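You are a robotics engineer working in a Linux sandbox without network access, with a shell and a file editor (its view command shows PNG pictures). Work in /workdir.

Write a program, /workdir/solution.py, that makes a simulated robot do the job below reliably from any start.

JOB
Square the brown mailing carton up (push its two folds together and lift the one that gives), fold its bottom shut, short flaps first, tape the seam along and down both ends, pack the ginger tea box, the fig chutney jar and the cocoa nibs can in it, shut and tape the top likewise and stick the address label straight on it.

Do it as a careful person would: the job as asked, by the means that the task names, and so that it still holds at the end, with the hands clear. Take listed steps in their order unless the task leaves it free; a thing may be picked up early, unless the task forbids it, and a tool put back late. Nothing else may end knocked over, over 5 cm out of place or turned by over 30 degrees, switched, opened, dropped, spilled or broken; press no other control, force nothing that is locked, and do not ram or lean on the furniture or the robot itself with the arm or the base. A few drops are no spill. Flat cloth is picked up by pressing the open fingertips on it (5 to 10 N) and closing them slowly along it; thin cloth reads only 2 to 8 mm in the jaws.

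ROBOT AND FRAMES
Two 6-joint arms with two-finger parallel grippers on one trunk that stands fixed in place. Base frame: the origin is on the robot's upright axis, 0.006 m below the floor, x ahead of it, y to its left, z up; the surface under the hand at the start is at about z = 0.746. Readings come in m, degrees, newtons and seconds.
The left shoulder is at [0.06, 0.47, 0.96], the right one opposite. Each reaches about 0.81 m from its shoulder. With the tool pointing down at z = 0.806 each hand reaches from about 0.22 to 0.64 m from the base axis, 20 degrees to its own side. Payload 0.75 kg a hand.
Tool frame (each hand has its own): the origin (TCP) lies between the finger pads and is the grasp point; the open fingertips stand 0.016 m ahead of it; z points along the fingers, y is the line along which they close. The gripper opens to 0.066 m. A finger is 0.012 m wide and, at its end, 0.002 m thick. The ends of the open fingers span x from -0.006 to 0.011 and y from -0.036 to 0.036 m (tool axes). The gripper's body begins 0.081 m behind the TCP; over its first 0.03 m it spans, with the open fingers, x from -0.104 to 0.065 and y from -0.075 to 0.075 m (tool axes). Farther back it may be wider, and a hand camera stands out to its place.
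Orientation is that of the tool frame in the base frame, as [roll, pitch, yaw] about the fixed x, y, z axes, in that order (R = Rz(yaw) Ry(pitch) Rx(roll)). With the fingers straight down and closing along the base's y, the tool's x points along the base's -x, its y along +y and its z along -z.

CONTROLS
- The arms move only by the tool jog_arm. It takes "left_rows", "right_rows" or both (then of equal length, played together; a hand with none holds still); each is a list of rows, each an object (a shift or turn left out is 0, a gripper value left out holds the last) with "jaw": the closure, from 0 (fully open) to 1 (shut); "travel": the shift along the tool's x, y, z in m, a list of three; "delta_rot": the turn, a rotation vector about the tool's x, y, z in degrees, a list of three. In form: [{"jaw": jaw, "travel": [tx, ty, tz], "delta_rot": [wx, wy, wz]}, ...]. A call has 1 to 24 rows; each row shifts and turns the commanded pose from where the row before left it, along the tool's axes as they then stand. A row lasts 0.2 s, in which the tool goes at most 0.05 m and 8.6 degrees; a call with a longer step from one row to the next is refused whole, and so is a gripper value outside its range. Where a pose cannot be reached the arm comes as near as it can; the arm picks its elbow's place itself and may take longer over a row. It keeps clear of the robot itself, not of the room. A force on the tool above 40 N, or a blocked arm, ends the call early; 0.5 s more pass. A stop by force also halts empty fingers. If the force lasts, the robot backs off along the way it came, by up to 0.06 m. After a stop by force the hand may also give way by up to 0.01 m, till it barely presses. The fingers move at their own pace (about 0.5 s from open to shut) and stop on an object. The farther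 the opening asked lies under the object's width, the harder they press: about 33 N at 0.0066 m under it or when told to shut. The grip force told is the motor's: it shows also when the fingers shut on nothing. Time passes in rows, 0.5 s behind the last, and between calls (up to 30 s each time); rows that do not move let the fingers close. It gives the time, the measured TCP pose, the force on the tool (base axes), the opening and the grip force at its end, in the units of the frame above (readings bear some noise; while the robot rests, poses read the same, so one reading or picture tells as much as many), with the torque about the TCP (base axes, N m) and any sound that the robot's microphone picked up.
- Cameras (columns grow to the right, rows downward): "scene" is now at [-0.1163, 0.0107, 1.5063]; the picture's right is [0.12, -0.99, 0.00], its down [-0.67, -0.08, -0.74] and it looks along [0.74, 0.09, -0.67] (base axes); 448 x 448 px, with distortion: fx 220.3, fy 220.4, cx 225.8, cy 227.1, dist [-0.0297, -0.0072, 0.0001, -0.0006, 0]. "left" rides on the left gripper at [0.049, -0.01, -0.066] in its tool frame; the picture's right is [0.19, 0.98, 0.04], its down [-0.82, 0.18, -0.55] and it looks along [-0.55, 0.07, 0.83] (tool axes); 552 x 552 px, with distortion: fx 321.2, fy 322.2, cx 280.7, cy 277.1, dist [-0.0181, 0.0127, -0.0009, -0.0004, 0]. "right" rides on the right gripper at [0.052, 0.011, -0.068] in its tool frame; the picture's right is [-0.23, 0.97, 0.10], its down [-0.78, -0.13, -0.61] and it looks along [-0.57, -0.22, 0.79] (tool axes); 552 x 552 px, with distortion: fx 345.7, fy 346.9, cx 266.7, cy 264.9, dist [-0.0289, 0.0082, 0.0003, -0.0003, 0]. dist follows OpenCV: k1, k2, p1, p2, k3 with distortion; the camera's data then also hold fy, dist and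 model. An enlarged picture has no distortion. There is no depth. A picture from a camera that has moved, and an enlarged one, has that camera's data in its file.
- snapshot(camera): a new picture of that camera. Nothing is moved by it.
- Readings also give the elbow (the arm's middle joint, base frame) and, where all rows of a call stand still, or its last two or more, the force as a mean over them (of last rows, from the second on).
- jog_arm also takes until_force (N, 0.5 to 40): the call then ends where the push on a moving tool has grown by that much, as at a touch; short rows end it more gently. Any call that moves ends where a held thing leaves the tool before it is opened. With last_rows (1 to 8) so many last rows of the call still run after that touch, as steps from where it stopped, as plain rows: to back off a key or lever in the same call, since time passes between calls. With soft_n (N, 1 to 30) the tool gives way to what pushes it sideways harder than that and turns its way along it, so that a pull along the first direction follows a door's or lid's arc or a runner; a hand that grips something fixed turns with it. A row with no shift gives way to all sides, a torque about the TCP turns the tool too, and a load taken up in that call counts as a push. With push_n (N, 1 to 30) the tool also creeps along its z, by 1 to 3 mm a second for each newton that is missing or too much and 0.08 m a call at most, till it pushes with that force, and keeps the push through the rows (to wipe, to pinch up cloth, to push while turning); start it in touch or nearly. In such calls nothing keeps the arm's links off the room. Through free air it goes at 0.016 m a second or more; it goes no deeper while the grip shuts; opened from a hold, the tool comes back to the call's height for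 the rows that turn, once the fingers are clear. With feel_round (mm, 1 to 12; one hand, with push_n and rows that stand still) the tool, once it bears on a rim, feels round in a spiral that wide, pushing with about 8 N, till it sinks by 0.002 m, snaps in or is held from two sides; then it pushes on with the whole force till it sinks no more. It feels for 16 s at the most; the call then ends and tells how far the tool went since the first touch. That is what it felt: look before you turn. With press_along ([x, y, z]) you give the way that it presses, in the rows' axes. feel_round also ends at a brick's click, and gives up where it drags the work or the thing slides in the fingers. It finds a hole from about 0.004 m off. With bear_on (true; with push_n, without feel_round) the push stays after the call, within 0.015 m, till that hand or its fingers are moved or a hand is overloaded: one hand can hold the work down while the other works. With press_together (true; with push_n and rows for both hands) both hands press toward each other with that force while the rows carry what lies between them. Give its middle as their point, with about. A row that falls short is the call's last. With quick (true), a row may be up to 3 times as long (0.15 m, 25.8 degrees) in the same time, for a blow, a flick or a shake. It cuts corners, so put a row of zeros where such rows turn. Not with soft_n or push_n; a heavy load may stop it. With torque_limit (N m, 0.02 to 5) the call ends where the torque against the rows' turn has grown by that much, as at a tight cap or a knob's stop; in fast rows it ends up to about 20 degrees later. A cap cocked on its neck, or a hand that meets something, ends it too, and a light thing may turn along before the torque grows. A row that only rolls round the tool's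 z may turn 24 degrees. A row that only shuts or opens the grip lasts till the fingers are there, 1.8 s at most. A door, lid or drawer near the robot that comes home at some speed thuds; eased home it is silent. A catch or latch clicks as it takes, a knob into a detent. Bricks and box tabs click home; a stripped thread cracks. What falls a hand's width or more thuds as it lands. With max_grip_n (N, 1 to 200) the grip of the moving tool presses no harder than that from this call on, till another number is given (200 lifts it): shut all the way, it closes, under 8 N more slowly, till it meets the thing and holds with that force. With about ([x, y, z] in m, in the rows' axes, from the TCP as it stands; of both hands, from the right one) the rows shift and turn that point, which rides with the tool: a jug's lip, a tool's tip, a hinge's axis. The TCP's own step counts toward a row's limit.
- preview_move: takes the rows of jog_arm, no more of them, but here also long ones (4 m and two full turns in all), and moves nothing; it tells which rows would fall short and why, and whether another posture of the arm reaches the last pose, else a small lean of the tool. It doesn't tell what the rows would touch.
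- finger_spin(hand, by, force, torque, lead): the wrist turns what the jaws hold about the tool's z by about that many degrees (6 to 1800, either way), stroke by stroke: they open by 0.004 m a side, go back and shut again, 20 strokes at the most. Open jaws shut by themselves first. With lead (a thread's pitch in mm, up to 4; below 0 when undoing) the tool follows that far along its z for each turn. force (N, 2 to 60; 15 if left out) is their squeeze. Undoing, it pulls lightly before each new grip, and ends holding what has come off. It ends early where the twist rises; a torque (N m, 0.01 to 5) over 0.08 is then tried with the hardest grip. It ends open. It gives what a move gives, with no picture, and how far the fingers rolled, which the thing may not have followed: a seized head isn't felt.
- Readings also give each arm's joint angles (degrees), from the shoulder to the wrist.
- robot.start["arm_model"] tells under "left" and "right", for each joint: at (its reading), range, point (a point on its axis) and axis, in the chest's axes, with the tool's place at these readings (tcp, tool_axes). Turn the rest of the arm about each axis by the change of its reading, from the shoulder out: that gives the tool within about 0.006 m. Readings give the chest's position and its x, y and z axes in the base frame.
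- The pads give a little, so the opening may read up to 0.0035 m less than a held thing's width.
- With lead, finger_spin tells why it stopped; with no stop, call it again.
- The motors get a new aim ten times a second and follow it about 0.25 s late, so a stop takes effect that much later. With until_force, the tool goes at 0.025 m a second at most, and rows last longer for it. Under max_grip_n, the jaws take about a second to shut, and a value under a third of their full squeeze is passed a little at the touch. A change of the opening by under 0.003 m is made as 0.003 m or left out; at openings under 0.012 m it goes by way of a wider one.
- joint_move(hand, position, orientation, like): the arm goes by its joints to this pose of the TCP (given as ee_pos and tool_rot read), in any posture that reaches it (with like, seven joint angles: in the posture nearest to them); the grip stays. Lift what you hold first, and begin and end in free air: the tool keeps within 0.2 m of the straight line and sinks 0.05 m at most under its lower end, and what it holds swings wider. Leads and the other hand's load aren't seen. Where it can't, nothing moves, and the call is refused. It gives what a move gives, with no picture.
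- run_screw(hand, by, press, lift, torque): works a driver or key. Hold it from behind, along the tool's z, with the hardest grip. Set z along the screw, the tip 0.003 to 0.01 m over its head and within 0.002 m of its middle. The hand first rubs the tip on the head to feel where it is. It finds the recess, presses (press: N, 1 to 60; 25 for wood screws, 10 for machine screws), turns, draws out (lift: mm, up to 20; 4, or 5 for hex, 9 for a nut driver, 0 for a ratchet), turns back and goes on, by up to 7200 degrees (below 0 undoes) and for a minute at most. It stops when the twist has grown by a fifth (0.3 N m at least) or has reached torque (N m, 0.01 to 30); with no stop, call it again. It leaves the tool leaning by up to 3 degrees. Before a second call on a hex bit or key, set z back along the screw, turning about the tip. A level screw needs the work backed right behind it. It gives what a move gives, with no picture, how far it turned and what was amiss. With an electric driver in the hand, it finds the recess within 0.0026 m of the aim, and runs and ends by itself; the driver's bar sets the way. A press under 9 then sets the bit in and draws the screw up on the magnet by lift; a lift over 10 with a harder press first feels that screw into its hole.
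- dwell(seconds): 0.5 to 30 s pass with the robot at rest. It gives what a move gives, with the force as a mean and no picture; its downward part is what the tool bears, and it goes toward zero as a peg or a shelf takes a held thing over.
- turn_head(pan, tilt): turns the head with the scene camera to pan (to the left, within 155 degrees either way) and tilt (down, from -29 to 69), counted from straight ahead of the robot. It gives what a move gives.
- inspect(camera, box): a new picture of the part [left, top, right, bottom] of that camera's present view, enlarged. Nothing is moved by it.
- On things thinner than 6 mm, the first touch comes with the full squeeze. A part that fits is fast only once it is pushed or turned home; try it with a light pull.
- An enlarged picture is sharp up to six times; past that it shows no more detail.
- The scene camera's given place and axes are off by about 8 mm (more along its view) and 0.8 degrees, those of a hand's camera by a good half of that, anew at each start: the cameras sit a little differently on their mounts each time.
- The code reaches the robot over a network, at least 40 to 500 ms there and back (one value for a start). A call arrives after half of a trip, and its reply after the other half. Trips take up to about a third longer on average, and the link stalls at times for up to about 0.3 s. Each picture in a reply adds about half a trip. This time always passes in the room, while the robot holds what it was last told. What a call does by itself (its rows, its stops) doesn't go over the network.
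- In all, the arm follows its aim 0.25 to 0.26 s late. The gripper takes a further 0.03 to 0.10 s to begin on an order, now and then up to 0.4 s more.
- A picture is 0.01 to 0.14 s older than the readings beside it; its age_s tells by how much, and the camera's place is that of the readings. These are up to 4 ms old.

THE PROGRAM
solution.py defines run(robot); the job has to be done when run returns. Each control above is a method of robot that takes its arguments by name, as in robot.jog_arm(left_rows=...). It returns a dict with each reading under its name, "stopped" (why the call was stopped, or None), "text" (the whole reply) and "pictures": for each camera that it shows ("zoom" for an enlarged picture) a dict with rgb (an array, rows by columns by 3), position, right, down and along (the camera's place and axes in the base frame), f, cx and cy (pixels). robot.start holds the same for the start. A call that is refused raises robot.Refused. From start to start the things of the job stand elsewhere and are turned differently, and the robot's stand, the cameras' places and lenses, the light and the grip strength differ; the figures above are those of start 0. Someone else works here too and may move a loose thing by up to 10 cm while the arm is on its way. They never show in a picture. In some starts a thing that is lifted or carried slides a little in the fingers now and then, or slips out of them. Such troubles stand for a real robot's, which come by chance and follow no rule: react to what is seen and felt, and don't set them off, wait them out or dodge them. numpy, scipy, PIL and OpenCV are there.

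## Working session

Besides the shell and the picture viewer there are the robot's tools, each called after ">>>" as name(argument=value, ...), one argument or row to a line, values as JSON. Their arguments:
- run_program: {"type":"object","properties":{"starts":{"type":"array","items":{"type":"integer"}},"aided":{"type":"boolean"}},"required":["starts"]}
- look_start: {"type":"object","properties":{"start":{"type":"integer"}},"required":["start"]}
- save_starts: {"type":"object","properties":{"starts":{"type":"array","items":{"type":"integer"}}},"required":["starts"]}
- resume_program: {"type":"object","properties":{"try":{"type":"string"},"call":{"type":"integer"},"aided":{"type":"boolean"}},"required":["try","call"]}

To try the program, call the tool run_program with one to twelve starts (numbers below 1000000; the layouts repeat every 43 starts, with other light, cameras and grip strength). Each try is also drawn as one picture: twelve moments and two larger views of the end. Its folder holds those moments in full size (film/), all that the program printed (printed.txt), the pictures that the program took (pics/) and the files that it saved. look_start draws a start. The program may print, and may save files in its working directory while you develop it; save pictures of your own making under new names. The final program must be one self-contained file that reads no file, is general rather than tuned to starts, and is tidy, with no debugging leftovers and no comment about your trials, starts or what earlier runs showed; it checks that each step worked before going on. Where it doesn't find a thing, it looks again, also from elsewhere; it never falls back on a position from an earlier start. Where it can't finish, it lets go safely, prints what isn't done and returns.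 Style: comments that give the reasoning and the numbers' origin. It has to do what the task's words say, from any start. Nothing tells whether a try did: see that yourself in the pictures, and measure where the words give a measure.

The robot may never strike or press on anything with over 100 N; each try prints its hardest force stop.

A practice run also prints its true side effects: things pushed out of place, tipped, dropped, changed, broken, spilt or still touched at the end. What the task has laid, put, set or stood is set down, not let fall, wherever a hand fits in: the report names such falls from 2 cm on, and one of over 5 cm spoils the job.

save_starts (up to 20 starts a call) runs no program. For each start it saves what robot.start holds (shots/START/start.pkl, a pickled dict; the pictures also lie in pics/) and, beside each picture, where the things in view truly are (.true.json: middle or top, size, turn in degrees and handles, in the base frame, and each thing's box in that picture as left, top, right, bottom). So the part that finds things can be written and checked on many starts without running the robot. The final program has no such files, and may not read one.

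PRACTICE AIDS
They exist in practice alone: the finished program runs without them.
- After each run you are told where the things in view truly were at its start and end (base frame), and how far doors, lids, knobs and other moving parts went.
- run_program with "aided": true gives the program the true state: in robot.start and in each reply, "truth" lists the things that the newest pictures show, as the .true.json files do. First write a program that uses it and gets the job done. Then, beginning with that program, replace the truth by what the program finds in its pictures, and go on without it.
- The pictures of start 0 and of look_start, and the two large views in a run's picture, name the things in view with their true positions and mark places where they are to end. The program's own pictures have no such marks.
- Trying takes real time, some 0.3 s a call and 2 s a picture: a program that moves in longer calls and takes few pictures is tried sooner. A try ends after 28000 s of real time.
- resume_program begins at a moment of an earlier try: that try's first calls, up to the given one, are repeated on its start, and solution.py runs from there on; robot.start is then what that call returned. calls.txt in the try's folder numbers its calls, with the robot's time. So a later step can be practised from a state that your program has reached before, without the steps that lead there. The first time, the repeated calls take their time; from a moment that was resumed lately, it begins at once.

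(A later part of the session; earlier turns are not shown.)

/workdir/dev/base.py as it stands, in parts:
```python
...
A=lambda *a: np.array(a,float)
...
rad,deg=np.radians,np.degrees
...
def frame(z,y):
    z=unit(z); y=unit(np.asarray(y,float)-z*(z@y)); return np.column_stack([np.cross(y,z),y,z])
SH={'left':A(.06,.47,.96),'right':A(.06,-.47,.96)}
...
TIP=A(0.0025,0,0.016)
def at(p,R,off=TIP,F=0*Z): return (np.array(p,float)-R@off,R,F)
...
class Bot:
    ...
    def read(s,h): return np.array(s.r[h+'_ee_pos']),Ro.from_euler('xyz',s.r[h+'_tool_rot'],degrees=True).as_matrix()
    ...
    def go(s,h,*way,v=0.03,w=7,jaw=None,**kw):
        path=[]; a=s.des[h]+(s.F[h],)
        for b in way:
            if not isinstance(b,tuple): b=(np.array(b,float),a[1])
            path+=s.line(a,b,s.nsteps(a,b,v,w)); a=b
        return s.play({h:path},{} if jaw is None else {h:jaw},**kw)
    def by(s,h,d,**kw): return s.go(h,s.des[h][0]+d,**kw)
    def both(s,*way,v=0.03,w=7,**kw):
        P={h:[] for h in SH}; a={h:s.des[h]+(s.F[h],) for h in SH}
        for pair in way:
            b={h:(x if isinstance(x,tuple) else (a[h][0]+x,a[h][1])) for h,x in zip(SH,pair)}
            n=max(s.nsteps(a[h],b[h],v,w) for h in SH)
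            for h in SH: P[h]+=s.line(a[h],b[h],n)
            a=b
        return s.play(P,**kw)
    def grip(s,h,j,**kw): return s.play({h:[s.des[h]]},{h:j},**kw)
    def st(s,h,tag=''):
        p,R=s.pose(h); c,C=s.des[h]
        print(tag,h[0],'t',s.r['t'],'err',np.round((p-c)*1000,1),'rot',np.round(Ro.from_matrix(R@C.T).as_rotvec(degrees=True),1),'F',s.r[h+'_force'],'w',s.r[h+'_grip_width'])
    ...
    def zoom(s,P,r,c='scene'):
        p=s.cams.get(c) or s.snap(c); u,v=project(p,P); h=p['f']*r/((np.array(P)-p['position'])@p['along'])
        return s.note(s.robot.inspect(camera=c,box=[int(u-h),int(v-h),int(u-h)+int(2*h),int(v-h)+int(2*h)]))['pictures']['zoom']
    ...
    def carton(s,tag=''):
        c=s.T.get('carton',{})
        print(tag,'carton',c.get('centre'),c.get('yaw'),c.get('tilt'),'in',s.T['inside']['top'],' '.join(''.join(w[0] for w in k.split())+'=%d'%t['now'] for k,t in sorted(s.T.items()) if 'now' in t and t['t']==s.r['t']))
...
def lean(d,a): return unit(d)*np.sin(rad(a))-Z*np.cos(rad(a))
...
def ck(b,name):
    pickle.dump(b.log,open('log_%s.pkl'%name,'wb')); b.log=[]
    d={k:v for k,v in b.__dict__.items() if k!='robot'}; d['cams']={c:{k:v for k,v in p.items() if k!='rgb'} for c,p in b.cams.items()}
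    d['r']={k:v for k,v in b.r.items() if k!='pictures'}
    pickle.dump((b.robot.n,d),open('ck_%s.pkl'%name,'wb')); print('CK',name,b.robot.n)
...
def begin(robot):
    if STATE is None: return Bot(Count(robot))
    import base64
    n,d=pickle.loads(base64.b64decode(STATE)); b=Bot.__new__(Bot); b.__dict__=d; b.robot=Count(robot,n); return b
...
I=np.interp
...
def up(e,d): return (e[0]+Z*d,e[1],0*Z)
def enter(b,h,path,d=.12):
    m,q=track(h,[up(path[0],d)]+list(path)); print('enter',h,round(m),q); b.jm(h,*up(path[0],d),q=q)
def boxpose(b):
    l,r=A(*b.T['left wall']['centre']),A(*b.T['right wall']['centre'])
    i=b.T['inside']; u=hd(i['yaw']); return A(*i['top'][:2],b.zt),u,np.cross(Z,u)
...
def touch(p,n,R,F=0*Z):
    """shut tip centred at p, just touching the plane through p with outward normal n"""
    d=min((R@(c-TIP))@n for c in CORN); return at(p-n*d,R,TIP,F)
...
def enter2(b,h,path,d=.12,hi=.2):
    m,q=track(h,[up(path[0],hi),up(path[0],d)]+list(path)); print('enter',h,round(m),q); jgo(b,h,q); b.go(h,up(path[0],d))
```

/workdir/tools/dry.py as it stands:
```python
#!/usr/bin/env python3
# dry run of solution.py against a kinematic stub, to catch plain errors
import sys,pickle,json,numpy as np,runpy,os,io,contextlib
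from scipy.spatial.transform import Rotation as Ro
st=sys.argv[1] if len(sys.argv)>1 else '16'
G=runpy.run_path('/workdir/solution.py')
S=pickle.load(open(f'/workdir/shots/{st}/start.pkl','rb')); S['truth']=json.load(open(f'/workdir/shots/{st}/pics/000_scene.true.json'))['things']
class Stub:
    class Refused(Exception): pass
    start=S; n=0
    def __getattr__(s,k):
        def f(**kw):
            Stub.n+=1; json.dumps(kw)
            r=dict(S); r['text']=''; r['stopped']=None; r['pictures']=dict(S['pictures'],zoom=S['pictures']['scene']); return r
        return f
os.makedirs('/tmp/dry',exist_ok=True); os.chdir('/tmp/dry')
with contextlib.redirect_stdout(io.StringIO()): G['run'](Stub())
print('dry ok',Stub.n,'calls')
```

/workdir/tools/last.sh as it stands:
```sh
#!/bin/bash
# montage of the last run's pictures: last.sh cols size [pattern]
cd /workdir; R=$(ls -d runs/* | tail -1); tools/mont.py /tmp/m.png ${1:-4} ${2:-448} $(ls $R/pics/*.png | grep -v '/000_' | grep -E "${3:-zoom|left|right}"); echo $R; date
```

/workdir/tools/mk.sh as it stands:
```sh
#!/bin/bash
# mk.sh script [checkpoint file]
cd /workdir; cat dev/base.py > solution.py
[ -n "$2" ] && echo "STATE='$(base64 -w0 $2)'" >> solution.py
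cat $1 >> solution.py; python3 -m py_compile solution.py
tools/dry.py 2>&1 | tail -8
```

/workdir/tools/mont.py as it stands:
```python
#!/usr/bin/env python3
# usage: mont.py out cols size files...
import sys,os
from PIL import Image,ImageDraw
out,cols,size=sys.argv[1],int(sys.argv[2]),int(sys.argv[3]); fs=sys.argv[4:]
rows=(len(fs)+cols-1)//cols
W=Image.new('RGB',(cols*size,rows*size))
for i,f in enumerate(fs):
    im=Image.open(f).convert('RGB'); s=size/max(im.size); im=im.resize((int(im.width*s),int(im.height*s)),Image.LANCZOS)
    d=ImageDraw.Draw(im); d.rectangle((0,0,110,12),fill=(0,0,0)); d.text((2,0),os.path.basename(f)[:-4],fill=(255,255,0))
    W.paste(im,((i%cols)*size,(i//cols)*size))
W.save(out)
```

```bash
cd /workdir && cat > dev/e15.py <<'EOF'
def run(robot):
    b=begin(robot); zt=b.zt
    M,u,v=boxpose(b); M0=M.copy()
    def look(tag): b.zoom(M0+Z*.17,.2); b.carton(tag); b.st('left'); b.st('right')
    H=.1255+.0505
    def arc(s,a,gap=0):
        R=frame(lean(s*u,57),s*v); d=s*v; w=lambda a: Z*np.cos(rad(a))+d*np.sin(rad(a))
        return touch(M-u*.02-s*u*.012-d*.0752+Z*H+w(a)*I(a,[0,45,90],[.06,.06,.05])+w(a-90)*(.0035+gap+I(a,[0,25],[.008,0])),w(a-90),R,w(a+90)*3*(gap==0))
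    pair=lambda a,gap=0: tuple(arc(s,a,gap) for s in(1,-1))
    for i,h in enumerate(SH): enter(b,h,[pair(0,.015)[i],pair(90)[i]],.04)
    b.both(pair(0,.015))
    b.both(*[pair(a) for a in range(0,11,5)]); look('10')
    b.both(*[pair(a) for a in range(10,21,5)]); look('20')
    b.both(*[pair(a) for a in range(20,31,5)]); look('30')
    b.both(*[pair(a) for a in range(30,46,5)]); look('45')
    b.both(*[pair(a) for a in range(45,91,5)]); look('90')
    ck(b,'long')
EOF
tools/mk.sh dev/e15.py runs/021_start16/ck_short0.pkl
```

```text
dry ok 13 calls
```

>>> resume_program(
  try="021_start16",
  call=57,
  aided=true,
)

```text
start 16: the program ran to its end; ended at 135 s after 13 calls; force stops 4, the hardest at 40 N; side effects: parcel back bottom is still touched; parcel front bottom is still touched; picture: runs/030_start16/film.png
truly, at the start (base frame, m): brown mailing carton middle [0.44, -0.133, 0.739], turned -101.0 degrees; ginger tea box middle [0.271, 0.129, 0.766], turned -34.0 degrees; brown mailing carton inside top [0.396, -0.124, 0.815], turned -101.0 degrees; fig chutney jar middle [0.41, 0.119, 0.77], turned -80.0 degrees; cocoa nibs can middle [0.339, 0.207, 0.77], turned -114.0 degrees; address label middle [0.537, 0.135, 0.812], turned -70.0 degrees; brown mailing carton front bottom flap middle [0.352, -0.116, 0.739], turned to 0.0 degrees (shut 90.0, open 0.0); brown mailing carton back bottom flap middle [0.324, -0.263, 0.748], turned to 0.0 degrees (shut 90.0, open 0.0); brown mailing carton back wall middle [0.412, -0.28, 0.748], turned to 178.0 degrees (shut 90.0, open 0.0); brown mailing carton left bottom flap middle [0.363, -0.082, 0.745], turned to 0.0 degrees (shut 90.0, open 0.0); brown mailing carton left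 wall middle [0.446, -0.098, 0.745], turned to 2.0 degrees (shut 90.0, open 0.0); brown mailing carton front top flap middle [0.527, -0.149, 0.739], turned to 0.0 degrees (shut 90.0, open 0.0); brown mailing carton back top flap middle [0.499, -0.296, 0.748], turned to 0.0 degrees (shut 90.0, open 0.0); brown mailing carton left top flap middle [0.53, -0.114, 0.745], turned to 0.0 degrees (shut 90.0, open 0.0); label feeder middle [0.561, 0.144, 0.774], turned -70.0 degrees; carton leaflet middle [0.695, -0.222, 0.87], turned -92.0 degrees
truly, at the end (base frame, m): brown mailing carton middle [0.303, -0.186, 0.863], turned -117.0 degrees; ginger tea box middle [0.271, 0.129, 0.766], turned -34.0 degrees; brown mailing carton inside top [0.371, -0.22, 0.908], turned -117.0 degrees; fig chutney jar middle [0.41, 0.119, 0.77], turned -80.0 degrees; cocoa nibs can middle [0.339, 0.207, 0.77], turned -114.0 degrees; address label middle [0.537, 0.135, 0.812], turned -70.0 degrees; brown mailing carton front bottom flap middle [0.305, -0.187, 0.952], turned to 4.0 degrees (shut 90.0, open 0.0); brown mailing carton back bottom flap middle [0.438, -0.253, 0.952], turned to 3.3 degrees (shut 90.0, open 0.0); brown mailing carton left bottom flap middle [0.41, -0.145, 0.937], turned to 46.3 degrees (shut 90.0, open 0.0); brown mailing carton back wall middle [0.44, -0.254, 0.863], turned to 89.8 degrees (shut 90.0, open 0.0); brown mailing carton right bottom flap middle [0.335, -0.292, 0.932], turned to 54.3 degrees (shut 90.0, open 0.0); brown mailing carton left wall middle [0.422, -0.12, 0.863], turned to 90.2 degrees (shut 90.0, open 0.0); brown mailing carton front top flap middle [0.303, -0.186, 0.775], turned to 0.7 degrees (shut 90.0, open 0.0); brown mailing carton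 right wall middle [0.321, -0.32, 0.863], turned to 90.2 degrees (shut 90.0, open 0.0); brown mailing carton left top flap middle [0.422, -0.12, 0.778], turned to 0.0 degrees (shut 90.0, open 0.0); brown mailing carton right top flap middle [0.321, -0.32, 0.778], turned to -0.0 degrees (shut 90.0, open 0.0)
truly, parts that move: brown mailing carton front bottom flap turns from 90 (shut) to 0 (open) degrees: 0 at the start, -1 to 4.1 on the way, 4 at the end; brown mailing carton back bottom flap turns from 90 (shut) to 0 (open) degrees: 0 at the start, -2.5 to 3.5 on the way, 3.3 at the end; brown mailing carton back wall turns from 90 (shut) to 0 (open) degrees: 178 at the start, 89.7 to 178 on the way, 89.8 at the end; brown mailing carton left bottom flap turns from 90 (shut) to 0 (open) degrees: 0 at the start, 0 to 87 on the way, 46.3 at the end; brown mailing carton left wall turns from 90 (shut) to 0 (open) degrees: 2 at the start, 2 to 90.3 on the way, 90.2 at the end; brown mailing carton front top flap turns from 90 (shut) to 0 (open) degrees: 0 at the start, 0 to 2.6 on the way, 0.7 at the end; brown mailing carton back top flap turns from 90 (shut) to 0 (open) degrees: 0 at the start, 0 to 0 on the way, 0 at the end; brown mailing carton left top flap turns from 90 (shut) to 0 (open) degrees: 0 at the start, 0 to 0 on the way, 0 at the end
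enter left 20 [-60.3225  32.6393  66.5273 -51.4014  44.383   66.9223]
enter right 40 [ 12.2202  10.3428 101.5229  63.6171  59.3553 -97.5514]
10 carton [0.3, -0.181, 0.863] -110.0 90 in [0.373, -0.199, 0.908] bbf=3 bw=89 fbf=4 ftf=2 lbf=46 ltf=0 lw=90 rbf=54 rtf=0 rw=90
 l t 127.9 err [-5.2 -1.5  0.1] rot [0.4 0.5 0.3] F [-21.9, 27.8, 0.8] w 0.0
 r t 127.9 err [ 11.8 -10.2  10.7] rot [ 0.3 -2.2 -1.5] F [24.5, -7.8, 6.0] w 0.0
   TXT stopped in row 3 (left hand): the force on the tool passed its limit at 40 N (the readings are from after the stop); the commanded pose is now the measured one
20 carton [0.301, -0.183, 0.863] -113.0 90 in [0.372, -0.214, 0.908] bbf=3 bw=89 fbf=2 ftf=0 lbf=46 ltf=0 lw=90 rbf=54 rtf=0 rw=90
 l t 129.8 err [0. 0. 0.] rot [0. 0. 0.] F [6.4, -9.3, 1.6] w 0.0
 r t 129.8 err [0. 0. 0.] rot [0. 0. 0.] F [-10.6, -3.6, -1.2] w 0.0
   TXT stopped in row 4 (left hand): the force on the tool passed its limit at 40 N (the readings are from after the stop); the commanded pose is now the measured one
30 carton [0.301, -0.181, 0.863] -113.0 90 in [0.371, -0.212, 0.908] bbf=3 bw=89 fbf=3 ftf=0 lbf=46 ltf=0 lw=90 rbf=54 rtf=0 rw=90
 l t 131.5 err [0. 0. 0.] rot [0. 0. 0.] F [7.2, -9.2, 2.5] w 0.0
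 r t 131.5 err [0. 0. 0.] rot [0. 0. 0.] F [-5.1, -0.8, -1.5] w 0.0
   TXT stopped in row 3 (left hand): the force on the tool passed its limit at 40 N (the readings are from after the stop); the commanded pose is now the measured one
45 carton [0.302, -0.182, 0.863] -116.0 90 in [0.371, -0.216, 0.908] bbf=2 bw=89 fbf=3 ftf=0 lbf=46 ltf=0 lw=90 rbf=54 rtf=0 rw=90
 l t 133.2 err [0. 0. 0.] rot [0. 0. 0.] F [8.2, -12.5, 0.8] w 0.0
 r t 133.2 err [0. 0. 0.] rot [0. 0. 0.] F [-11.4, -2.7, -1.5] w 0.0
   TXT stopped in row 3 (left hand): the force on the tool passed its limit at 40 N (the readings are from after the stop); the commanded pose is now the measured one
90 carton [0.303, -0.186, 0.863] -117.0 90 in [0.371, -0.22, 0.908] bbf=3 bw=89 fbf=4 ftf=0 lbf=46 ltf=0 lw=90 rbf=54 rtf=0 rw=90
 l t 134.9 err [0. 0. 0.] rot [0. 0. 0.] F [8.3, -12.1, 1.7] w 0.0
 r t 134.9 err [0. 0. 0.] rot [0. 0. 0.] F [-10.0, -2.8, -1.2] w 0.0
CK long 70
```

```bash
cd /workdir && tools/last.sh 5 380 zoom
```

```text
runs/030_start16
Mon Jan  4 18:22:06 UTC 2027
```

View /tmp/m.png

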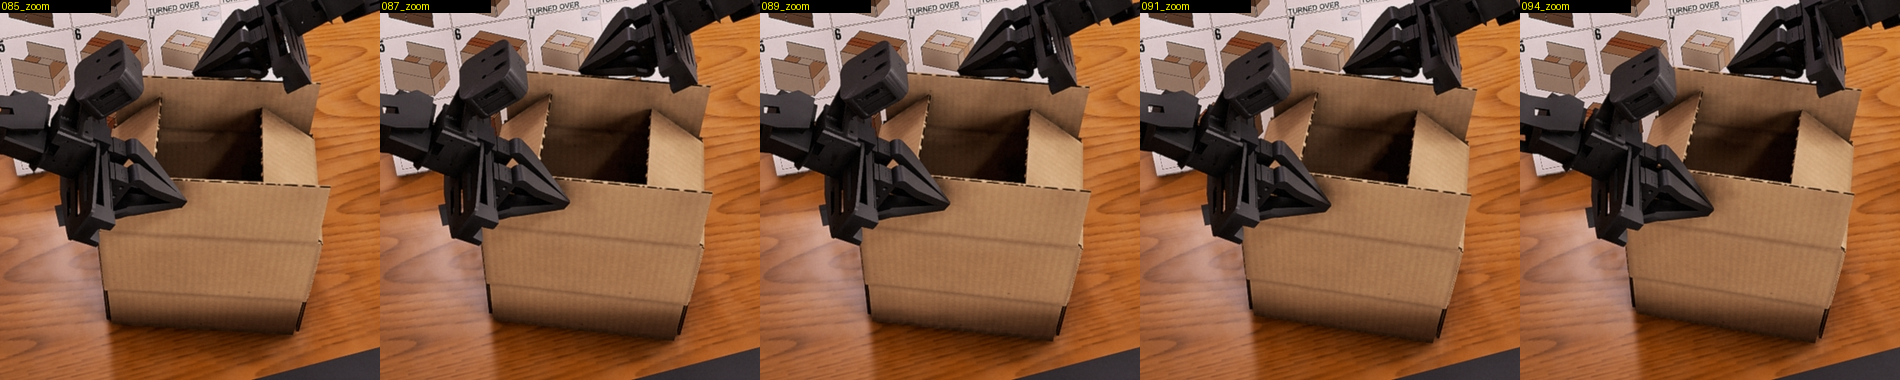

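```bash
cd /workdir && cat > dev/e16.py <<'EOF'
def run(robot):
    b=begin(robot); zt=b.zt
    M,u,v=boxpose(b); M0=M.copy()
    def look(tag): b.zoom(M0+Z*.17,.2); b.carton(tag); b.st('left'); b.st('right')
    H=.1255+.047
    b.grip('left',1)
    RL=frame(lean(u,55),v); RR=frame(-Z,-u)
    def sl(a,gap=0):
        w=lambda a: Z*np.cos(rad(a))+u*np.sin(rad(a))
        return touch(M+v*.02-u*.1104+Z*H+w(a)*I(a,[0,45,90],[.057,.057,.048])+w(a-90)*(.0035+gap),w(a-90),RL,w(a+90)*2*(gap==0))
    def sr(a,gap=0):
        w=lambda a: Z*np.cos(rad(a))-u*np.sin(rad(a))
        return at(M+v*.03+u*.1104+Z*H+w(a)*I(a,[0,45,90],[.057,.06,.066])+w(a-90)*(.0035+gap),RR,A(.003,-.033,.016),w(a+90)*1.5*(gap==0))
    enter(b,'left',[sl(0,.012),sl(90)],.03); enter(b,'right',[sr(0,.012),sr(90)],.04)
    b.both((sl(0,.012),sr(0,.012)))
    b.both(*[(sl(a),sr(a)) for a in range(0,61,5)],*[(sl(a*1.2-12),sr(a)) for a in range(65,91,5)]); look('90')
    W=at(M+v*.03+Z*(H-.010),RR,TIP,-2.5*Z)
    b.go('right',at(M+v*.03+Z*(H+.001),RR,TIP,-1.5*Z),W,v=.004); look('wedge')
    b.go('left',sl(80),sl(60,.02),v=.01); look('left off')
    ck(b,'wedge')
    def ll(a,gap=0):
        w=lambda a: Z*np.cos(rad(a))+v*np.sin(rad(a))
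        return touch(M-u*.05-v*.0752+Z*(H+.0035)+w(a)*I(a,[0,45,90],[.057,.055,.048])+w(a-90)*(.0035+gap+I(a,[0,25],[.008,0])),w(a-90),RL,w(a+90)*3*(gap==0))
    b.go('left',up(sl(60,.02),.06),up(ll(0,.015),.04),ll(0,.015),*[ll(a) for a in range(0,46,5)]); look('near45')
    b.go('left',*[ll(a) for a in range(45,91,5)]); look('near90')
    b.grip('right',.4); b.by('right',Z*.1); look('right off')
    b.grip('right',1)
    def lr(a,gap=0):
        w=lambda a: Z*np.cos(rad(a))-v*np.sin(rad(a))
        return touch(M+u*.01+v*.0752+Z*(H+.0035)+w(a)*I(a,[0,45,90],[.057,.055,.048])+w(a-90)*(.0035+gap+I(a,[0,20],[.005,0])),w(a-90),RR,w(a+90)*3*(gap==0))
    b.go('right',up(lr(0,.015),.035),lr(0,.015),*[lr(a) for a in range(0,46,5)]); look('far45')
    b.go('right',*[lr(a) for a in range(45,91,5)]); look('far90')
    ck(b,'shut')
    b.both(*[(ll(a),lr(a)) for a in range(90,29,-10)]); b.both((Z*.05,Z*.1)); look('rel')
    ck(b,'folded')
EOF
tools/mk.sh dev/e16.py runs/019_start16/ck_stood.pkl
```

```text
dry ok 25 calls
```

>>> resume_program(
  try="019_start16",
  call=37,
  aided=true,
)

```text
start 16: the program ran to its end; ended at 119 s after 25 calls; force stops 0; side effects: none; picture: runs/031_start16/film.png
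truly, at the start (base frame, m): brown mailing carton middle [0.44, -0.133, 0.739], turned -101.0 degrees; ginger tea box middle [0.271, 0.129, 0.766], turned -34.0 degrees; brown mailing carton inside top [0.396, -0.124, 0.815], turned -101.0 degrees; fig chutney jar middle [0.41, 0.119, 0.77], turned -80.0 degrees; cocoa nibs can middle [0.339, 0.207, 0.77], turned -114.0 degrees; address label middle [0.537, 0.135, 0.812], turned -70.0 degrees; brown mailing carton front bottom flap middle [0.352, -0.116, 0.739], turned to 0.0 degrees (shut 90.0, open 0.0); brown mailing carton back bottom flap middle [0.324, -0.263, 0.748], turned to 0.0 degrees (shut 90.0, open 0.0); brown mailing carton back wall middle [0.412, -0.28, 0.748], turned to 178.0 degrees (shut 90.0, open 0.0); brown mailing carton left bottom flap middle [0.363, -0.082, 0.745], turned to 0.0 degrees (shut 90.0, open 0.0); brown mailing carton left wall middle [0.446, -0.098, 0.745], turned to 2.0 degrees (shut 90.0, open 0.0); brown mailing carton front top flap middle [0.527, -0.149, 0.739], turned to 0.0 degrees (shut 90.0, open 0.0); brown mailing carton back top flap middle [0.499, -0.296, 0.748], turned to 0.0 degrees (shut 90.0, open 0.0); brown mailing carton left top flap middle [0.53, -0.114, 0.745], turned to 0.0 degrees (shut 90.0, open 0.0); label feeder middle [0.561, 0.144, 0.774], turned -70.0 degrees; carton leaflet middle [0.695, -0.222, 0.87], turned -92.0 degrees
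truly, at the end (base frame, m): brown mailing carton middle [0.357, -0.173, 0.863], turned -115.0 degrees; ginger tea box middle [0.271, 0.129, 0.766], turned -34.0 degrees; brown mailing carton inside top [0.426, -0.206, 0.908], turned -115.0 degrees; fig chutney jar middle [0.41, 0.119, 0.77], turned -80.0 degrees; cocoa nibs can middle [0.339, 0.207, 0.77], turned -114.0 degrees; address label middle [0.537, 0.135, 0.812], turned -70.0 degrees; brown mailing carton front bottom flap middle [0.357, -0.173, 0.952], turned to 0.8 degrees (shut 90.0, open 0.0); brown mailing carton back bottom flap middle [0.497, -0.237, 0.952], turned to -1.4 degrees (shut 90.0, open 0.0); brown mailing carton left bottom flap middle [0.463, -0.13, 0.935], turned to 49.9 degrees (shut 90.0, open 0.0); brown mailing carton right bottom flap middle [0.392, -0.276, 0.929], turned to 59.8 degrees (shut 90.0, open 0.0); brown mailing carton left wall middle [0.475, -0.104, 0.863], turned to 90.7 degrees (shut 90.0, open 0.0); brown mailing carton back wall middle [0.496, -0.237, 0.863], turned to 89.3 degrees (shut 90.0, open 0.0); brown mailing carton right wall middle [0.378, -0.306, 0.863], turned to 90.7 degrees (shut 90.0, open 0.0); brown mailing carton front top flap middle [0.356, -0.172, 0.775], turned to -1.1 degrees (shut 90.0, open 0.0); brown mailing carton left top flap middle [0.474, -0.103, 0.778], turned to -0.5 degrees (shut 90.0, open 0.0); brown mailing carton right top flap middle [0.378, -0.305, 0.778], turned to 0.4 degrees (shut 90.0, open 0.0)
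truly, parts that move: brown mailing carton front bottom flap turns from 90 (shut) to 0 (open) degrees: 0 at the start, 0 to 7.4 on the way, 0.8 at the end; brown mailing carton back bottom flap turns from 90 (shut) to 0 (open) degrees: 0 at the start, -2.7 to 1.1 on the way, -1.4 at the end; brown mailing carton back wall turns from 90 (shut) to 0 (open) degrees: 178 at the start, 87.4 to 178 on the way, 89.3 at the end; brown mailing carton left bottom flap turns from 90 (shut) to 0 (open) degrees: 0 at the start, 0 to 90.4 on the way, 49.9 at the end; brown mailing carton left wall turns from 90 (shut) to 0 (open) degrees: 2 at the start, 2 to 92.6 on the way, 90.7 at the end; brown mailing carton front top flap turns from 90 (shut) to 0 (open) degrees: 0 at the start, -7.9 to 1.1 on the way, -1.1 at the end; brown mailing carton back top flap turns from 90 (shut) to 0 (open) degrees: 0 at the start, 0 to 0 on the way, 0 at the end; brown mailing carton left top flap turns from 90 (shut) to 0 (open) degrees: 0 at the start, -0.5 to 0 on the way, -0.5 at the end
, -1.9, 7.2] w 0.0
 r t 89.6 err [ 1.9 -2.2  2.2] rot [-0.1 -0.4  0.2] F [3.2, -1.5, 7.9] w 0.0659
wedge carton [0.282, -0.158, 0.863] -101.0 90 in [0.357, -0.172, 0.908] bbf=-2 bw=92 fbf=0 ftf=1 lbf=90 ltf=0 lw=87 rbf=100 rtf=0 rw=87
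 l t 91.9 err [-0.1 -0.5  3.1] rot [-0.4 -0.3 -0.2] F [3.1, -1.3, 5.8] w 0.0
 r t 91.9 err [ 2.3 -1.2  1.5] rot [-0.  -0.3  0.1] F [1.8, 0.2, 9.7] w 0.0659
left off carton [0.282, -0.158, 0.863] -101.0 90 in [0.357, -0.172, 0.908] bbf=-2 bw=92 fbf=0 ftf=1 lbf=53 ltf=0 lw=87 rbf=100 rtf=0 rw=87
 l t 94.3 err [ 0.7  0.  -5.2] rot [0.5 0.1 0. ] F [15.3, -16.9, -1.1] w 0.0
 r t 94.3 err [ 2.1 -1.3  0.3] rot [-0.1 -0.2 -0. ] F [2.3, 0.6, 8.6] w 0.0659
CK wedge 47
near45 carton [0.326, -0.168, 0.863] -110.0 91 in [0.398, -0.194, 0.907] bbf=-1 bw=87 fbf=7 ftf=-5 lbf=50 ltf=0 lw=92 rbf=101 rtf=0 rw=92
 l t 99.5 err [-0.6 -4.9 29.6] rot [-2.9 -1.4  0.4] F [-11.1, 11.0, 12.2] w 0.0
 r t 99.5 err [ 2.1  0.5 -2. ] rot [ 0.1 -0.2  0.2] F [1.9, 1.5, 4.4] w 0.0659
near90 carton [0.334, -0.174, 0.863] -109.0 91 in [0.407, -0.199, 0.906] bbf=-1 bw=87 fbf=7 ftf=-7 lbf=50 ltf=0 lw=92 rbf=101 rtf=0 rw=92
 l t 102.6 err [-5.6 -7.4 64.9] rot [-5.8 -2.2 -0.5] F [-3.7, 5.8, 32.5] w 0.0
 r t 102.6 err [ 2.4 -0.7 -2.5] rot [-0.  -0.1 -0.3] F [2.4, -1.4, 4.8] w 0.0655
right off carton [0.334, -0.174, 0.863] -109.0 91 in [0.407, -0.199, 0.906] bbf=-1 bw=87 fbf=7 ftf=-7 lbf=50 ltf=0 lw=92 rbf=100 rtf=0 rw=92
 l t 106.0 err [-5.8 -7.6 65.4] rot [-5.9 -2.  -0.4] F [-14.4, 15.4, 27.4] w 0.0
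 r t 106.0 err [ 1.2  1.7 -2.3] rot [-0.   0.  -0.2] F [-0.7, -0.9, -7.0] w 0.0394
far45 carton [0.334, -0.174, 0.863] -109.0 91 in [0.408, -0.199, 0.906] bbf=-1 bw=87 fbf=7 ftf=-7 lbf=50 ltf=0 lw=92 rbf=100 rtf=0 rw=92
 l t 111.4 err [-5.8 -7.6 64.2] rot [-5.8 -2.  -0.4] F [-15.0, 14.8, 27.0] w 0.0
 r t 111.4 err [-4.1  2.9 -3.3] rot [-0.4  0.8  0.4] F [13.3, 9.3, 1.5] w 0.0
far90 carton [0.334, -0.174, 0.863] -109.0 91 in [0.408, -0.199, 0.906] bbf=-1 bw=87 fbf=7 ftf=-7 lbf=51 ltf=0 lw=92 rbf=100 rtf=0 rw=92
 l t 114.5 err [-5.8 -7.6 64.2] rot [-5.8 -2.  -0.4] F [-14.1, 14.8, 27.1] w 0.0
 r t 114.5 err [-1.   1.4 -3.3] rot [-0.   0.2 -0. ] F [2.6, 1.5, 4.4] w 0.0
CK shut 59
rel carton [0.357, -0.173, 0.863] -115.0 90 in [0.426, -0.206, 0.908] bbf=-1 bw=89 fbf=0 ftf=-1 lbf=49 ltf=0 lw=90 rbf=59 rtf=0 rw=90
 l t 118.6 err [ 0.7  0.2 -4.4] rot [0.1 0.1 0.1] F [0.3, 0.3, -5.8] w 0.0
 r t 118.6 err [-0.8 -0.9 -1.1] rot [0.1 0.2 0.2] F [-14.2, -8.5, -8.0] w 0.0
CK folded 62
```

```bash
cd /workdir && tools/last.sh 5 380 zoom
```

```text
runs/031_start16
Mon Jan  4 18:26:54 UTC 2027
```

View /tmp/m.png

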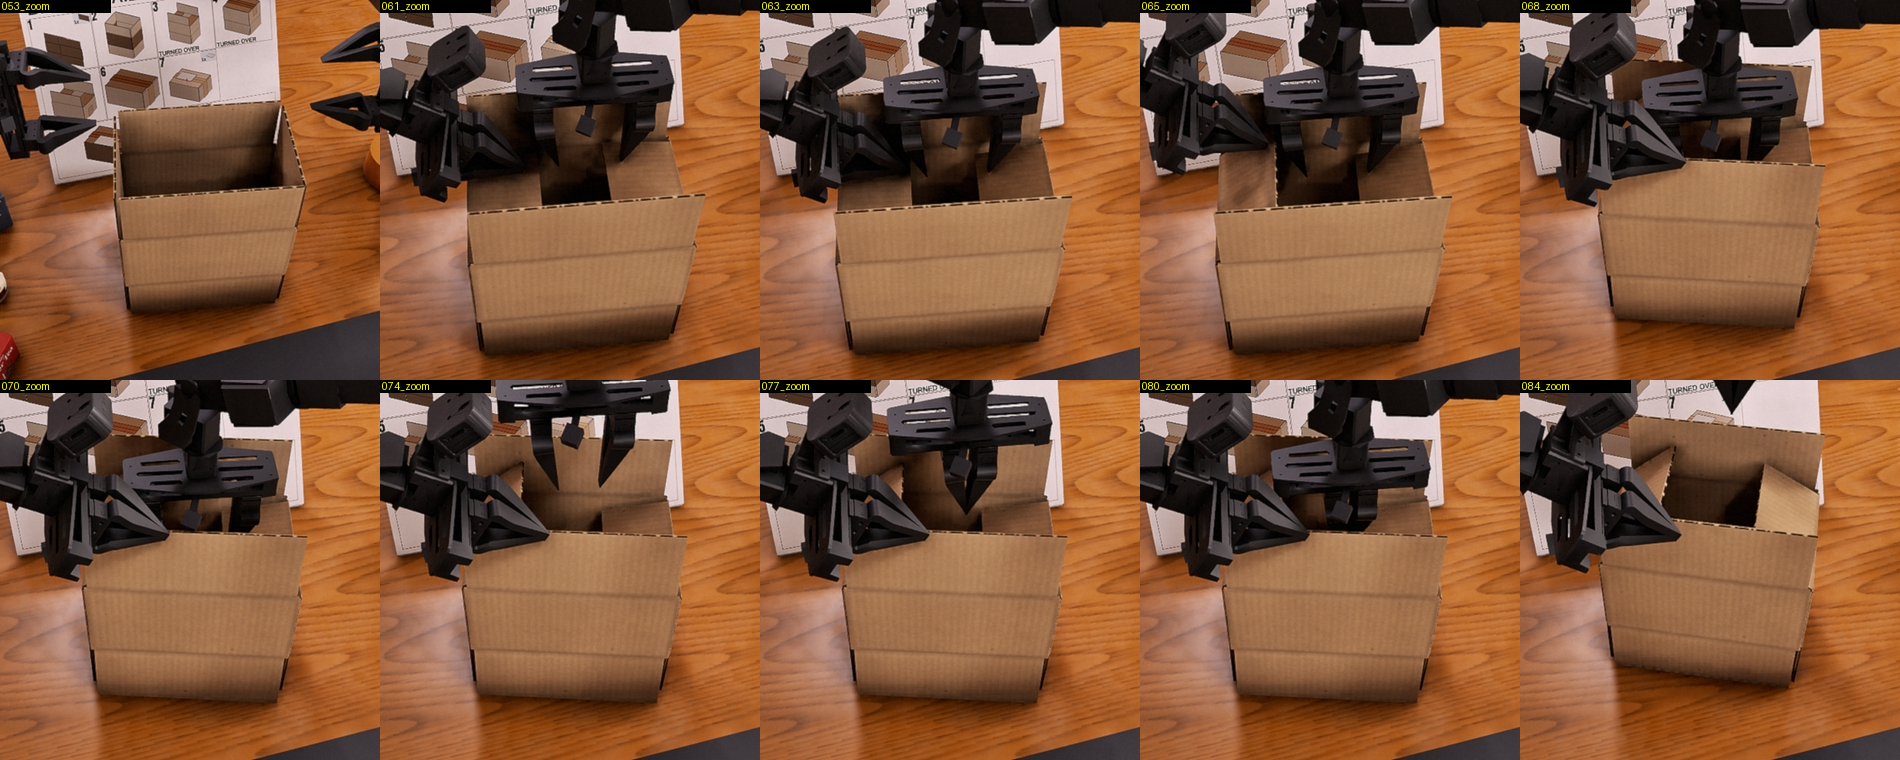

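```bash
cd /workdir && head -8 runs/031_start16/printed.txt; sed -n 36,48p runs/031_start16/calls.txt | cut -c1-200; python3 - <<'EOF'
s=open('dev/e16.py').read()
s=s.replace("    b.both((sl(0,.012),sr(0,.012)))\n","    look('entered'); b.both((sl(0,.012),sr(0,.012))); look('down'); b.both((sl(0),sr(0))); look('touch'); b.both(*[(sl(a),sr(a)) for a in range(0,21,5)]); look('20'); b.both(*[(sl(a),sr(a)) for a in range(20,41,5)]); look('40'); return\n")
open('/tmp/t.py','w').write(s)
EOF
tools/mk.sh /tmp/t.py runs/019_start16/ck_stood.pkl
```

```text
enter left 14 [-43.6725  40.8513  54.0361 -52.2542  60.6944  74.1121]
enter right 43 [28.039   2.6177 94.005   0.     83.3773 39.039 ]
90 carton [0.279, -0.17, 0.863] -100.0 90 in [0.355, -0.183, 0.908] bbf=-2 bw=92 fbf=0 ftf=1 lbf=89 ltf=0 lw=88 rbf=86 rtf=0 rw=88
 l t 89.6 err [ 0.1 -0.7  5. ] rot [-0.5 -0.5 -0.2] F [3.0, -1.9, 7.2] w 0.0
 r t 89.6 err [ 1.9 -2.2  2.2] rot [-0.1 -0.4  0.2] F [3.2, -1.5, 7.9] w 0.0659
wedge carton [0.282, -0.158, 0.863] -101.0 90 in [0.357, -0.172, 0.908] bbf=-2 bw=92 fbf=0 ftf=1 lbf=90 ltf=0 lw=87 rbf=100 rtf=0 rw=87
 l t 91.9 err [-0.1 -0.5  3.1] rot [-0.4 -0.3 -0.2] F [3.1, -1.3, 5.8] w 0.0
 r t 91.9 err [ 2.3 -1.2  1.5] rot [-0.  -0.3  0.1] F [1.8, 0.2, 9.7] w 0.0659
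36 75.9 s jog_arm
37 76.2 s inspect
38 77.6 s jog_arm
39 79.5 s joint_move
40 83.9 s joint_move
41 85.0 s jog_arm
42 89.6 s jog_arm
43 89.8 s inspect
44 91.9 s jog_arm
45 92.2 s inspect
46 94.3 s jog_arm
47 94.5 s inspect
48 99.5 s jog_arm
dry ok 12 calls
```

>>> resume_program(
  try="019_start16",
  call=37,
  aided=true,
)

```text
start 16: the program ran to its end; ended at 92 s after 12 calls; force stops 0; side effects: parcel left bottom is still touched; parcel right bottom is still touched; picture: runs/032_start16/film.png
truly, at the start (base frame, m): brown mailing carton middle [0.44, -0.133, 0.739], turned -101.0 degrees; ginger tea box middle [0.271, 0.129, 0.766], turned -34.0 degrees; brown mailing carton inside top [0.396, -0.124, 0.815], turned -101.0 degrees; fig chutney jar middle [0.41, 0.119, 0.77], turned -80.0 degrees; cocoa nibs can middle [0.339, 0.207, 0.77], turned -114.0 degrees; address label middle [0.537, 0.135, 0.812], turned -70.0 degrees; brown mailing carton front bottom flap middle [0.352, -0.116, 0.739], turned to 0.0 degrees (shut 90.0, open 0.0); brown mailing carton back bottom flap middle [0.324, -0.263, 0.748], turned to 0.0 degrees (shut 90.0, open 0.0); brown mailing carton back wall middle [0.412, -0.28, 0.748], turned to 178.0 degrees (shut 90.0, open 0.0); brown mailing carton left bottom flap middle [0.363, -0.082, 0.745], turned to 0.0 degrees (shut 90.0, open 0.0); brown mailing carton left wall middle [0.446, -0.098, 0.745], turned to 2.0 degrees (shut 90.0, open 0.0); brown mailing carton front top flap middle [0.527, -0.149, 0.739], turned to 0.0 degrees (shut 90.0, open 0.0); brown mailing carton back top flap middle [0.499, -0.296, 0.748], turned to 0.0 degrees (shut 90.0, open 0.0); brown mailing carton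 left top flap middle [0.53, -0.114, 0.745], turned to 0.0 degrees (shut 90.0, open 0.0); label feeder middle [0.561, 0.144, 0.774], turned -70.0 degrees; carton leaflet middle [0.695, -0.222, 0.87], turned -92.0 degrees
truly, at the end (base frame, m): brown mailing carton middle [0.285, -0.174, 0.863], turned -102.0 degrees; ginger tea box middle [0.271, 0.129, 0.766], turned -34.0 degrees; brown mailing carton inside top [0.36, -0.19, 0.908], turned -102.0 degrees; fig chutney jar middle [0.41, 0.119, 0.77], turned -80.0 degrees; cocoa nibs can middle [0.339, 0.207, 0.77], turned -114.0 degrees; address label middle [0.537, 0.135, 0.812], turned -70.0 degrees; brown mailing carton left bottom flap middle [0.38, -0.104, 0.938], turned to 43.7 degrees (shut 90.0, open 0.0); brown mailing carton back bottom flap middle [0.436, -0.201, 0.952], turned to 1.1 degrees (shut 90.0, open 0.0); brown mailing carton right bottom flap middle [0.34, -0.276, 0.942], turned to 32.4 degrees (shut 90.0, open 0.0); brown mailing carton left wall middle [0.385, -0.078, 0.863], turned to 92.0 degrees (shut 90.0, open 0.0); brown mailing carton back wall middle [0.436, -0.201, 0.863], turned to 88.0 degrees (shut 90.0, open 0.0); brown mailing carton front bottom flap middle [0.285, -0.174, 0.952], turned to 0.1 degrees (shut 90.0, open 0.0); brown mailing carton right wall middle [0.337, -0.297, 0.863], turned to 92.0 degrees (shut 90.0, open 0.0); brown mailing carton left top flap middle [0.385, -0.078, 0.778], turned to 0.0 degrees (shut 90.0, open 0.0); brown mailing carton back top flap middle [0.436, -0.201, 0.775], turned to 0.8 degrees (shut 90.0, open 0.0); brown mailing carton right top flap middle [0.337, -0.297, 0.778], turned to -0.0 degrees (shut 90.0, open 0.0)
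truly, parts that move: brown mailing carton front bottom flap turns from 90 (shut) to 0 (open) degrees: 0 at the start, 0 to 0.1 on the way, 0.1 at the end; brown mailing carton back bottom flap turns from 90 (shut) to 0 (open) degrees: 0 at the start, 0 to 1.1 on the way, 1.1 at the end; brown mailing carton back wall turns from 90 (shut) to 0 (open) degrees: 178 at the start, 88 to 178 on the way, 88 at the end; brown mailing carton left bottom flap turns from 90 (shut) to 0 (open) degrees: 0 at the start, 0 to 43.7 on the way, 43.7 at the end; brown mailing carton left wall turns from 90 (shut) to 0 (open) degrees: 2 at the start, 2 to 92 on the way, 92 at the end; brown mailing carton front top flap turns from 90 (shut) to 0 (open) degrees: 0 at the start, 0 to 0.8 on the way, 0.8 at the end; brown mailing carton back top flap turns from 90 (shut) to 0 (open) degrees: 0 at the start, 0 to 0.8 on the way, 0.8 at the end; brown mailing carton left top flap turns from 90 (shut) to 0 (open) degrees: 0 at the start, 0 to 0 on the way, 0 at the end
enter left 14 [-43.6725  40.8513  54.0361 -52.2542  60.6944  74.1121]
enter right 43 [28.039   2.6177 94.005   0.     83.3773 39.039 ]
entered carton [0.285, -0.175, 0.863] -104.0 90 in [0.359, -0.193, 0.908] bbf=1 bw=91 fbf=0 ftf=0 lbf=0 ltf=0 lw=88 rbf=1 rtf=0 rw=88
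 l t 83.9 err [  1.5   0.9 -17.5] rot [ 1.4  1.2 -0.2] F [2.8, -0.5, -5.0] w 0.0
 r t 83.9 err [ 1.7 -0.9 -7.9] rot [-0.4  0.8 -0.3] F [0.0, -0.2, -7.3] w 0.0659
down carton [0.285, -0.175, 0.863] -104.0 90 in [0.359, -0.193, 0.908] bbf=1 bw=91 fbf=0 ftf=0 lbf=0 ltf=0 lw=88 rbf=1 rtf=0 rw=88
 l t 85.4 err [ 2.5 -0.2 -3. ] rot [ 0.3 -0.4  0. ] F [5.9, -3.3, 3.4] w 0.0
 r t 85.4 err [2.  0.4 2.1] rot [ 0.2 -0.1 -0.1] F [1.6, 1.4, 5.6] w 0.0659
touch carton [0.284, -0.173, 0.863] -103.0 90 in [0.359, -0.19, 0.908] bbf=1 bw=91 fbf=0 ftf=0 lbf=3 ltf=0 lw=88 rbf=2 rtf=0 rw=88
 l t 86.8 err [-2.3 -2.4  3.1] rot [-0.2 -0.2  0.1] F [-11.6, 14.3, -0.2] w 0.0
 r t 86.8 err [ 0.7  1.2 -0.7] rot [0.1 0.  0.3] F [-10.0, -7.7, -5.4] w 0.0659
20 carton [0.285, -0.173, 0.864] -102.0 90 in [0.36, -0.189, 0.908] bbf=1 bw=89 fbf=0 ftf=0 lbf=23 ltf=0 lw=90 rbf=14 rtf=0 rw=90
 l t 88.9 err [4.9 1.6 2.6] rot [-0.2 -0.5  0.4] F [-12.5, 18.1, -0.6] w 0.0
 r t 88.9 err [ 2.1 -3.  -1.1] rot [-0.1  0.  -0.3] F [-11.6, -11.8, -3.5] w 0.0659
40 carton [0.285, -0.174, 0.863] -102.0 90 in [0.36, -0.19, 0.908] bbf=1 bw=88 fbf=0 ftf=0 lbf=43 ltf=0 lw=92 rbf=32 rtf=0 rw=92
 l t 91.0 err [6.  2.7 0.9] rot [-0.  -0.5  0.4] F [-13.7, 20.4, -0.1] w 0.0
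 r t 91.0 err [ 2.5 -3.1  0.2] rot [-0.3  0.1 -0.2] F [-9.9, -10.9, 0.8] w 0.0659
```

```bash
cd /workdir && python3 - <<'EOF'
s=open('dev/e16.py').read()
s=s.replace("enter(b,'left',[sl(0,.012),sl(90)],.03); enter(b,'right',[sr(0,.012),sr(90)],.04)","b.both((Z*.15-u*.02,Z*.2+u*.02)); enter2(b,'left',[sl(0,.012),sl(90)],.03,.07); enter2(b,'right',[sr(0,.012),sr(90)],.04,.07); look('in')")
open('dev/e16.py','w').write(s)
EOF
tools/mk.sh dev/e16.py runs/019_start16/ck_stood.pkl
```

```text
dry ok 29 calls
```

>>> resume_program(
  try="019_start16",
  call=37,
  aided=true,
)

```text
start 16: the program ran to its end; ended at 119 s after 29 calls; force stops 0; side effects: none; picture: runs/033_start16/film.png
truly, at the start (base frame, m): brown mailing carton middle [0.44, -0.133, 0.739], turned -101.0 degrees; ginger tea box middle [0.271, 0.129, 0.766], turned -34.0 degrees; brown mailing carton inside top [0.396, -0.124, 0.815], turned -101.0 degrees; fig chutney jar middle [0.41, 0.119, 0.77], turned -80.0 degrees; cocoa nibs can middle [0.339, 0.207, 0.77], turned -114.0 degrees; address label middle [0.537, 0.135, 0.812], turned -70.0 degrees; brown mailing carton front bottom flap middle [0.352, -0.116, 0.739], turned to 0.0 degrees (shut 90.0, open 0.0); brown mailing carton back bottom flap middle [0.324, -0.263, 0.748], turned to 0.0 degrees (shut 90.0, open 0.0); brown mailing carton back wall middle [0.412, -0.28, 0.748], turned to 178.0 degrees (shut 90.0, open 0.0); brown mailing carton left bottom flap middle [0.363, -0.082, 0.745], turned to 0.0 degrees (shut 90.0, open 0.0); brown mailing carton left wall middle [0.446, -0.098, 0.745], turned to 2.0 degrees (shut 90.0, open 0.0); brown mailing carton front top flap middle [0.527, -0.149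, 0.739], turned to 0.0 degrees (shut 90.0, open 0.0); brown mailing carton back top flap middle [0.499, -0.296, 0.748], turned to 0.0 degrees (shut 90.0, open 0.0); brown mailing carton left top flap middle [0.53, -0.114, 0.745], turned to 0.0 degrees (shut 90.0, open 0.0); label feeder middle [0.561, 0.144, 0.774], turned -70.0 degrees; carton leaflet middle [0.695, -0.222, 0.87], turned -92.0 degrees
truly, at the end (base frame, m): brown mailing carton middle [0.297, -0.183, 0.863], turned -101.0 degrees; ginger tea box middle [0.271, 0.129, 0.766], turned -34.0 degrees; brown mailing carton inside top [0.373, -0.197, 0.908], turned -101.0 degrees; fig chutney jar middle [0.41, 0.119, 0.77], turned -80.0 degrees; cocoa nibs can middle [0.339, 0.207, 0.77], turned -114.0 degrees; address label middle [0.537, 0.135, 0.812], turned -70.0 degrees; brown mailing carton left bottom flap middle [0.393, -0.09, 0.948], turned to -0.4 degrees (shut 90.0, open 0.0); brown mailing carton front bottom flap middle [0.297, -0.183, 0.952], turned to 0.1 degrees (shut 90.0, open 0.0); brown mailing carton left wall middle [0.393, -0.09, 0.863], turned to 87.7 degrees (shut 90.0, open 0.0); brown mailing carton back bottom flap middle [0.447, -0.217, 0.952], turned to 0.0 degrees (shut 90.0, open 0.0); brown mailing carton right bottom flap middle [0.352, -0.309, 0.948], turned to 1.5 degrees (shut 90.0, open 0.0); brown mailing carton back wall middle [0.447, -0.217, 0.863], turned to 92.3 degrees (shut 90.0, open 0.0); brown mailing carton left top flap middle [0.393, -0.09, 0.778], turned to 0.0 degrees (shut 90.0, open 0.0); brown mailing carton right wall middle [0.352, -0.31, 0.863], turned to 87.7 degrees (shut 90.0, open 0.0); brown mailing carton front top flap middle [0.298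, -0.183, 0.775], turned to 0.8 degrees (shut 90.0, open 0.0); brown mailing carton right top flap middle [0.351, -0.31, 0.778], turned to -0.0 degrees (shut 90.0, open 0.0)
truly, parts that move: brown mailing carton front bottom flap turns from 90 (shut) to 0 (open) degrees: 0 at the start, 0 to 0.1 on the way, 0.1 at the end; brown mailing carton back bottom flap turns from 90 (shut) to 0 (open) degrees: 0 at the start, 0 to 0 on the way, 0 at the end; brown mailing carton back wall turns from 90 (shut) to 0 (open) degrees: 178 at the start, 91.5 to 178 on the way, 92.3 at the end; brown mailing carton left bottom flap turns from 90 (shut) to 0 (open) degrees: 0 at the start, -0.4 to 0.1 on the way, -0.4 at the end; brown mailing carton left wall turns from 90 (shut) to 0 (open) degrees: 2 at the start, 2 to 88.5 on the way, 87.7 at the end; brown mailing carton front top flap turns from 90 (shut) to 0 (open) degrees: 0 at the start, 0 to 0.8 on the way, 0.8 at the end; brown mailing carton back top flap turns from 90 (shut) to 0 (open) degrees: 0 at the start, 0 to 0 on the way, 0 at the end; brown mailing carton left top flap turns from 90 (shut) to 0 (open) degrees: 0 at the start, 0 to 0 on the way, 0 at the end
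2] rot [ 87.3 -16.4   1.8] F [-2.9, 2.3, -5.2] w 0.0659
left off carton [0.297, -0.184, 0.863] -101.0 90 in [0.373, -0.198, 0.908] bbf=0 bw=92 fbf=0 ftf=0 lbf=0 ltf=0 lw=87 rbf=1 rtf=0 rw=87
 l t 94.3 err [11.7 50.2 54.7] rot [ 0.   0.3 -0. ] F [-0.7, -1.8, -7.1] w 0.0
 r t 94.3 err [-11.3 -97.7 315.2] rot [ 87.3 -16.3   1.9] F [-2.6, 2.1, -5.9] w 0.0659
CK wedge 51
near45 carton [0.297, -0.184, 0.863] -101.0 90 in [0.373, -0.198, 0.908] bbf=0 bw=92 fbf=0 ftf=0 lbf=0 ltf=0 lw=87 rbf=1 rtf=0 rw=87
 l t 99.7 err [18.9 53.2 60.6] rot [-0.6 -1.2  1.1] F [-11.4, 11.6, -2.5] w 0.0
 r t 99.7 err [-11.3 -97.7 315.2] rot [ 87.3 -16.3   1.9] F [-2.2, 2.2, -6.9] w 0.0659
near90 carton [0.297, -0.183, 0.863] -101.0 90 in [0.373, -0.198, 0.908] bbf=0 bw=92 fbf=0 ftf=0 lbf=0 ltf=0 lw=87 rbf=1 rtf=0 rw=87
 l t 102.8 err [11.9 50.8 66.8] rot [-1.1 -1.1  0. ] F [2.3, -1.6, 8.7] w 0.0
 r t 102.8 err [-11.3 -97.7 315.2] rot [ 87.3 -16.3   1.9] F [-2.9, 2.0, -5.6] w 0.0659
   TXT right hand out of reach, approached as far as the arm can: row 4 (row 4: joint 5, 6 at its end (1 is at the shoulder); short by 0.014 m and 0.0 degrees)
right off carton [0.297, -0.183, 0.863] -101.0 90 in [0.373, -0.198, 0.908] bbf=0 bw=92 fbf=0 ftf=0 lbf=0 ltf=0 lw=87 rbf=1 rtf=0 rw=87
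 l t 106.1 err [11.9 50.8 66.8] rot [-1.1 -1.1  0. ] F [1.7, -1.8, 7.6] w 0.0
 r t 106.1 err [ -34.5 -202.2  222.2] rot [ 89.5 -19.    0.9] F [0.0, 1.6, 0.0] w 0.0402
far45 carton [0.297, -0.183, 0.863] -101.0 90 in [0.373, -0.198, 0.908] bbf=0 bw=92 fbf=0 ftf=0 lbf=0 ltf=0 lw=87 rbf=1 rtf=0 rw=87
 l t 111.6 err [11.9 50.6 67. ] rot [-1.2 -1.   0. ] F [1.1, -1.9, 8.5] w 0.0
 r t 111.6 err [ -19.7 -149.2  251.3] rot [ 88.9 -18.    1.7] F [10.6, -4.7, 3.3] w 0.0
far90 carton [0.297, -0.183, 0.863] -101.0 90 in [0.373, -0.198, 0.908] bbf=0 bw=92 fbf=0 ftf=0 lbf=0 ltf=0 lw=87 rbf=1 rtf=0 rw=87
 l t 114.7 err [11.9 50.6 67. ] rot [-1.2 -1.   0. ] F [2.3, -2.2, 8.4] w 0.0
 r t 114.7 err [ -8.8 -93.  290.6] rot [ 87.4 -16.7   2.1] F [-4.4, -1.1, -5.2] w 0.0
CK shut 63
   TXT right hand out of reach, approached as far as the arm can: row 2 (row 2: joint 5 at its end (1 is at the shoulder); short by 0.01 m and 0.0 degrees)
rel carton [0.297, -0.183, 0.863] -101.0 90 in [0.373, -0.197, 0.908] bbf=0 bw=92 fbf=0 ftf=0 lbf=0 ltf=0 lw=87 rbf=1 rtf=0 rw=87
 l t 118.5 err [15.  50.3 36.3] rot [-0.8 -0.9  0.9] F [0.1, 0.2, -6.0] w 0.0
 r t 118.5 err [ -34.2 -199.3  147.3] rot [ 89.3 -19.2   1.9] F [-0.1, 1.4, 1.7] w 0.0
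CK folded 66
```

```bash
cd /workdir && tools/last.sh 5 380 zoom
```

```text
runs/033_start16
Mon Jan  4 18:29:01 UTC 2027
```

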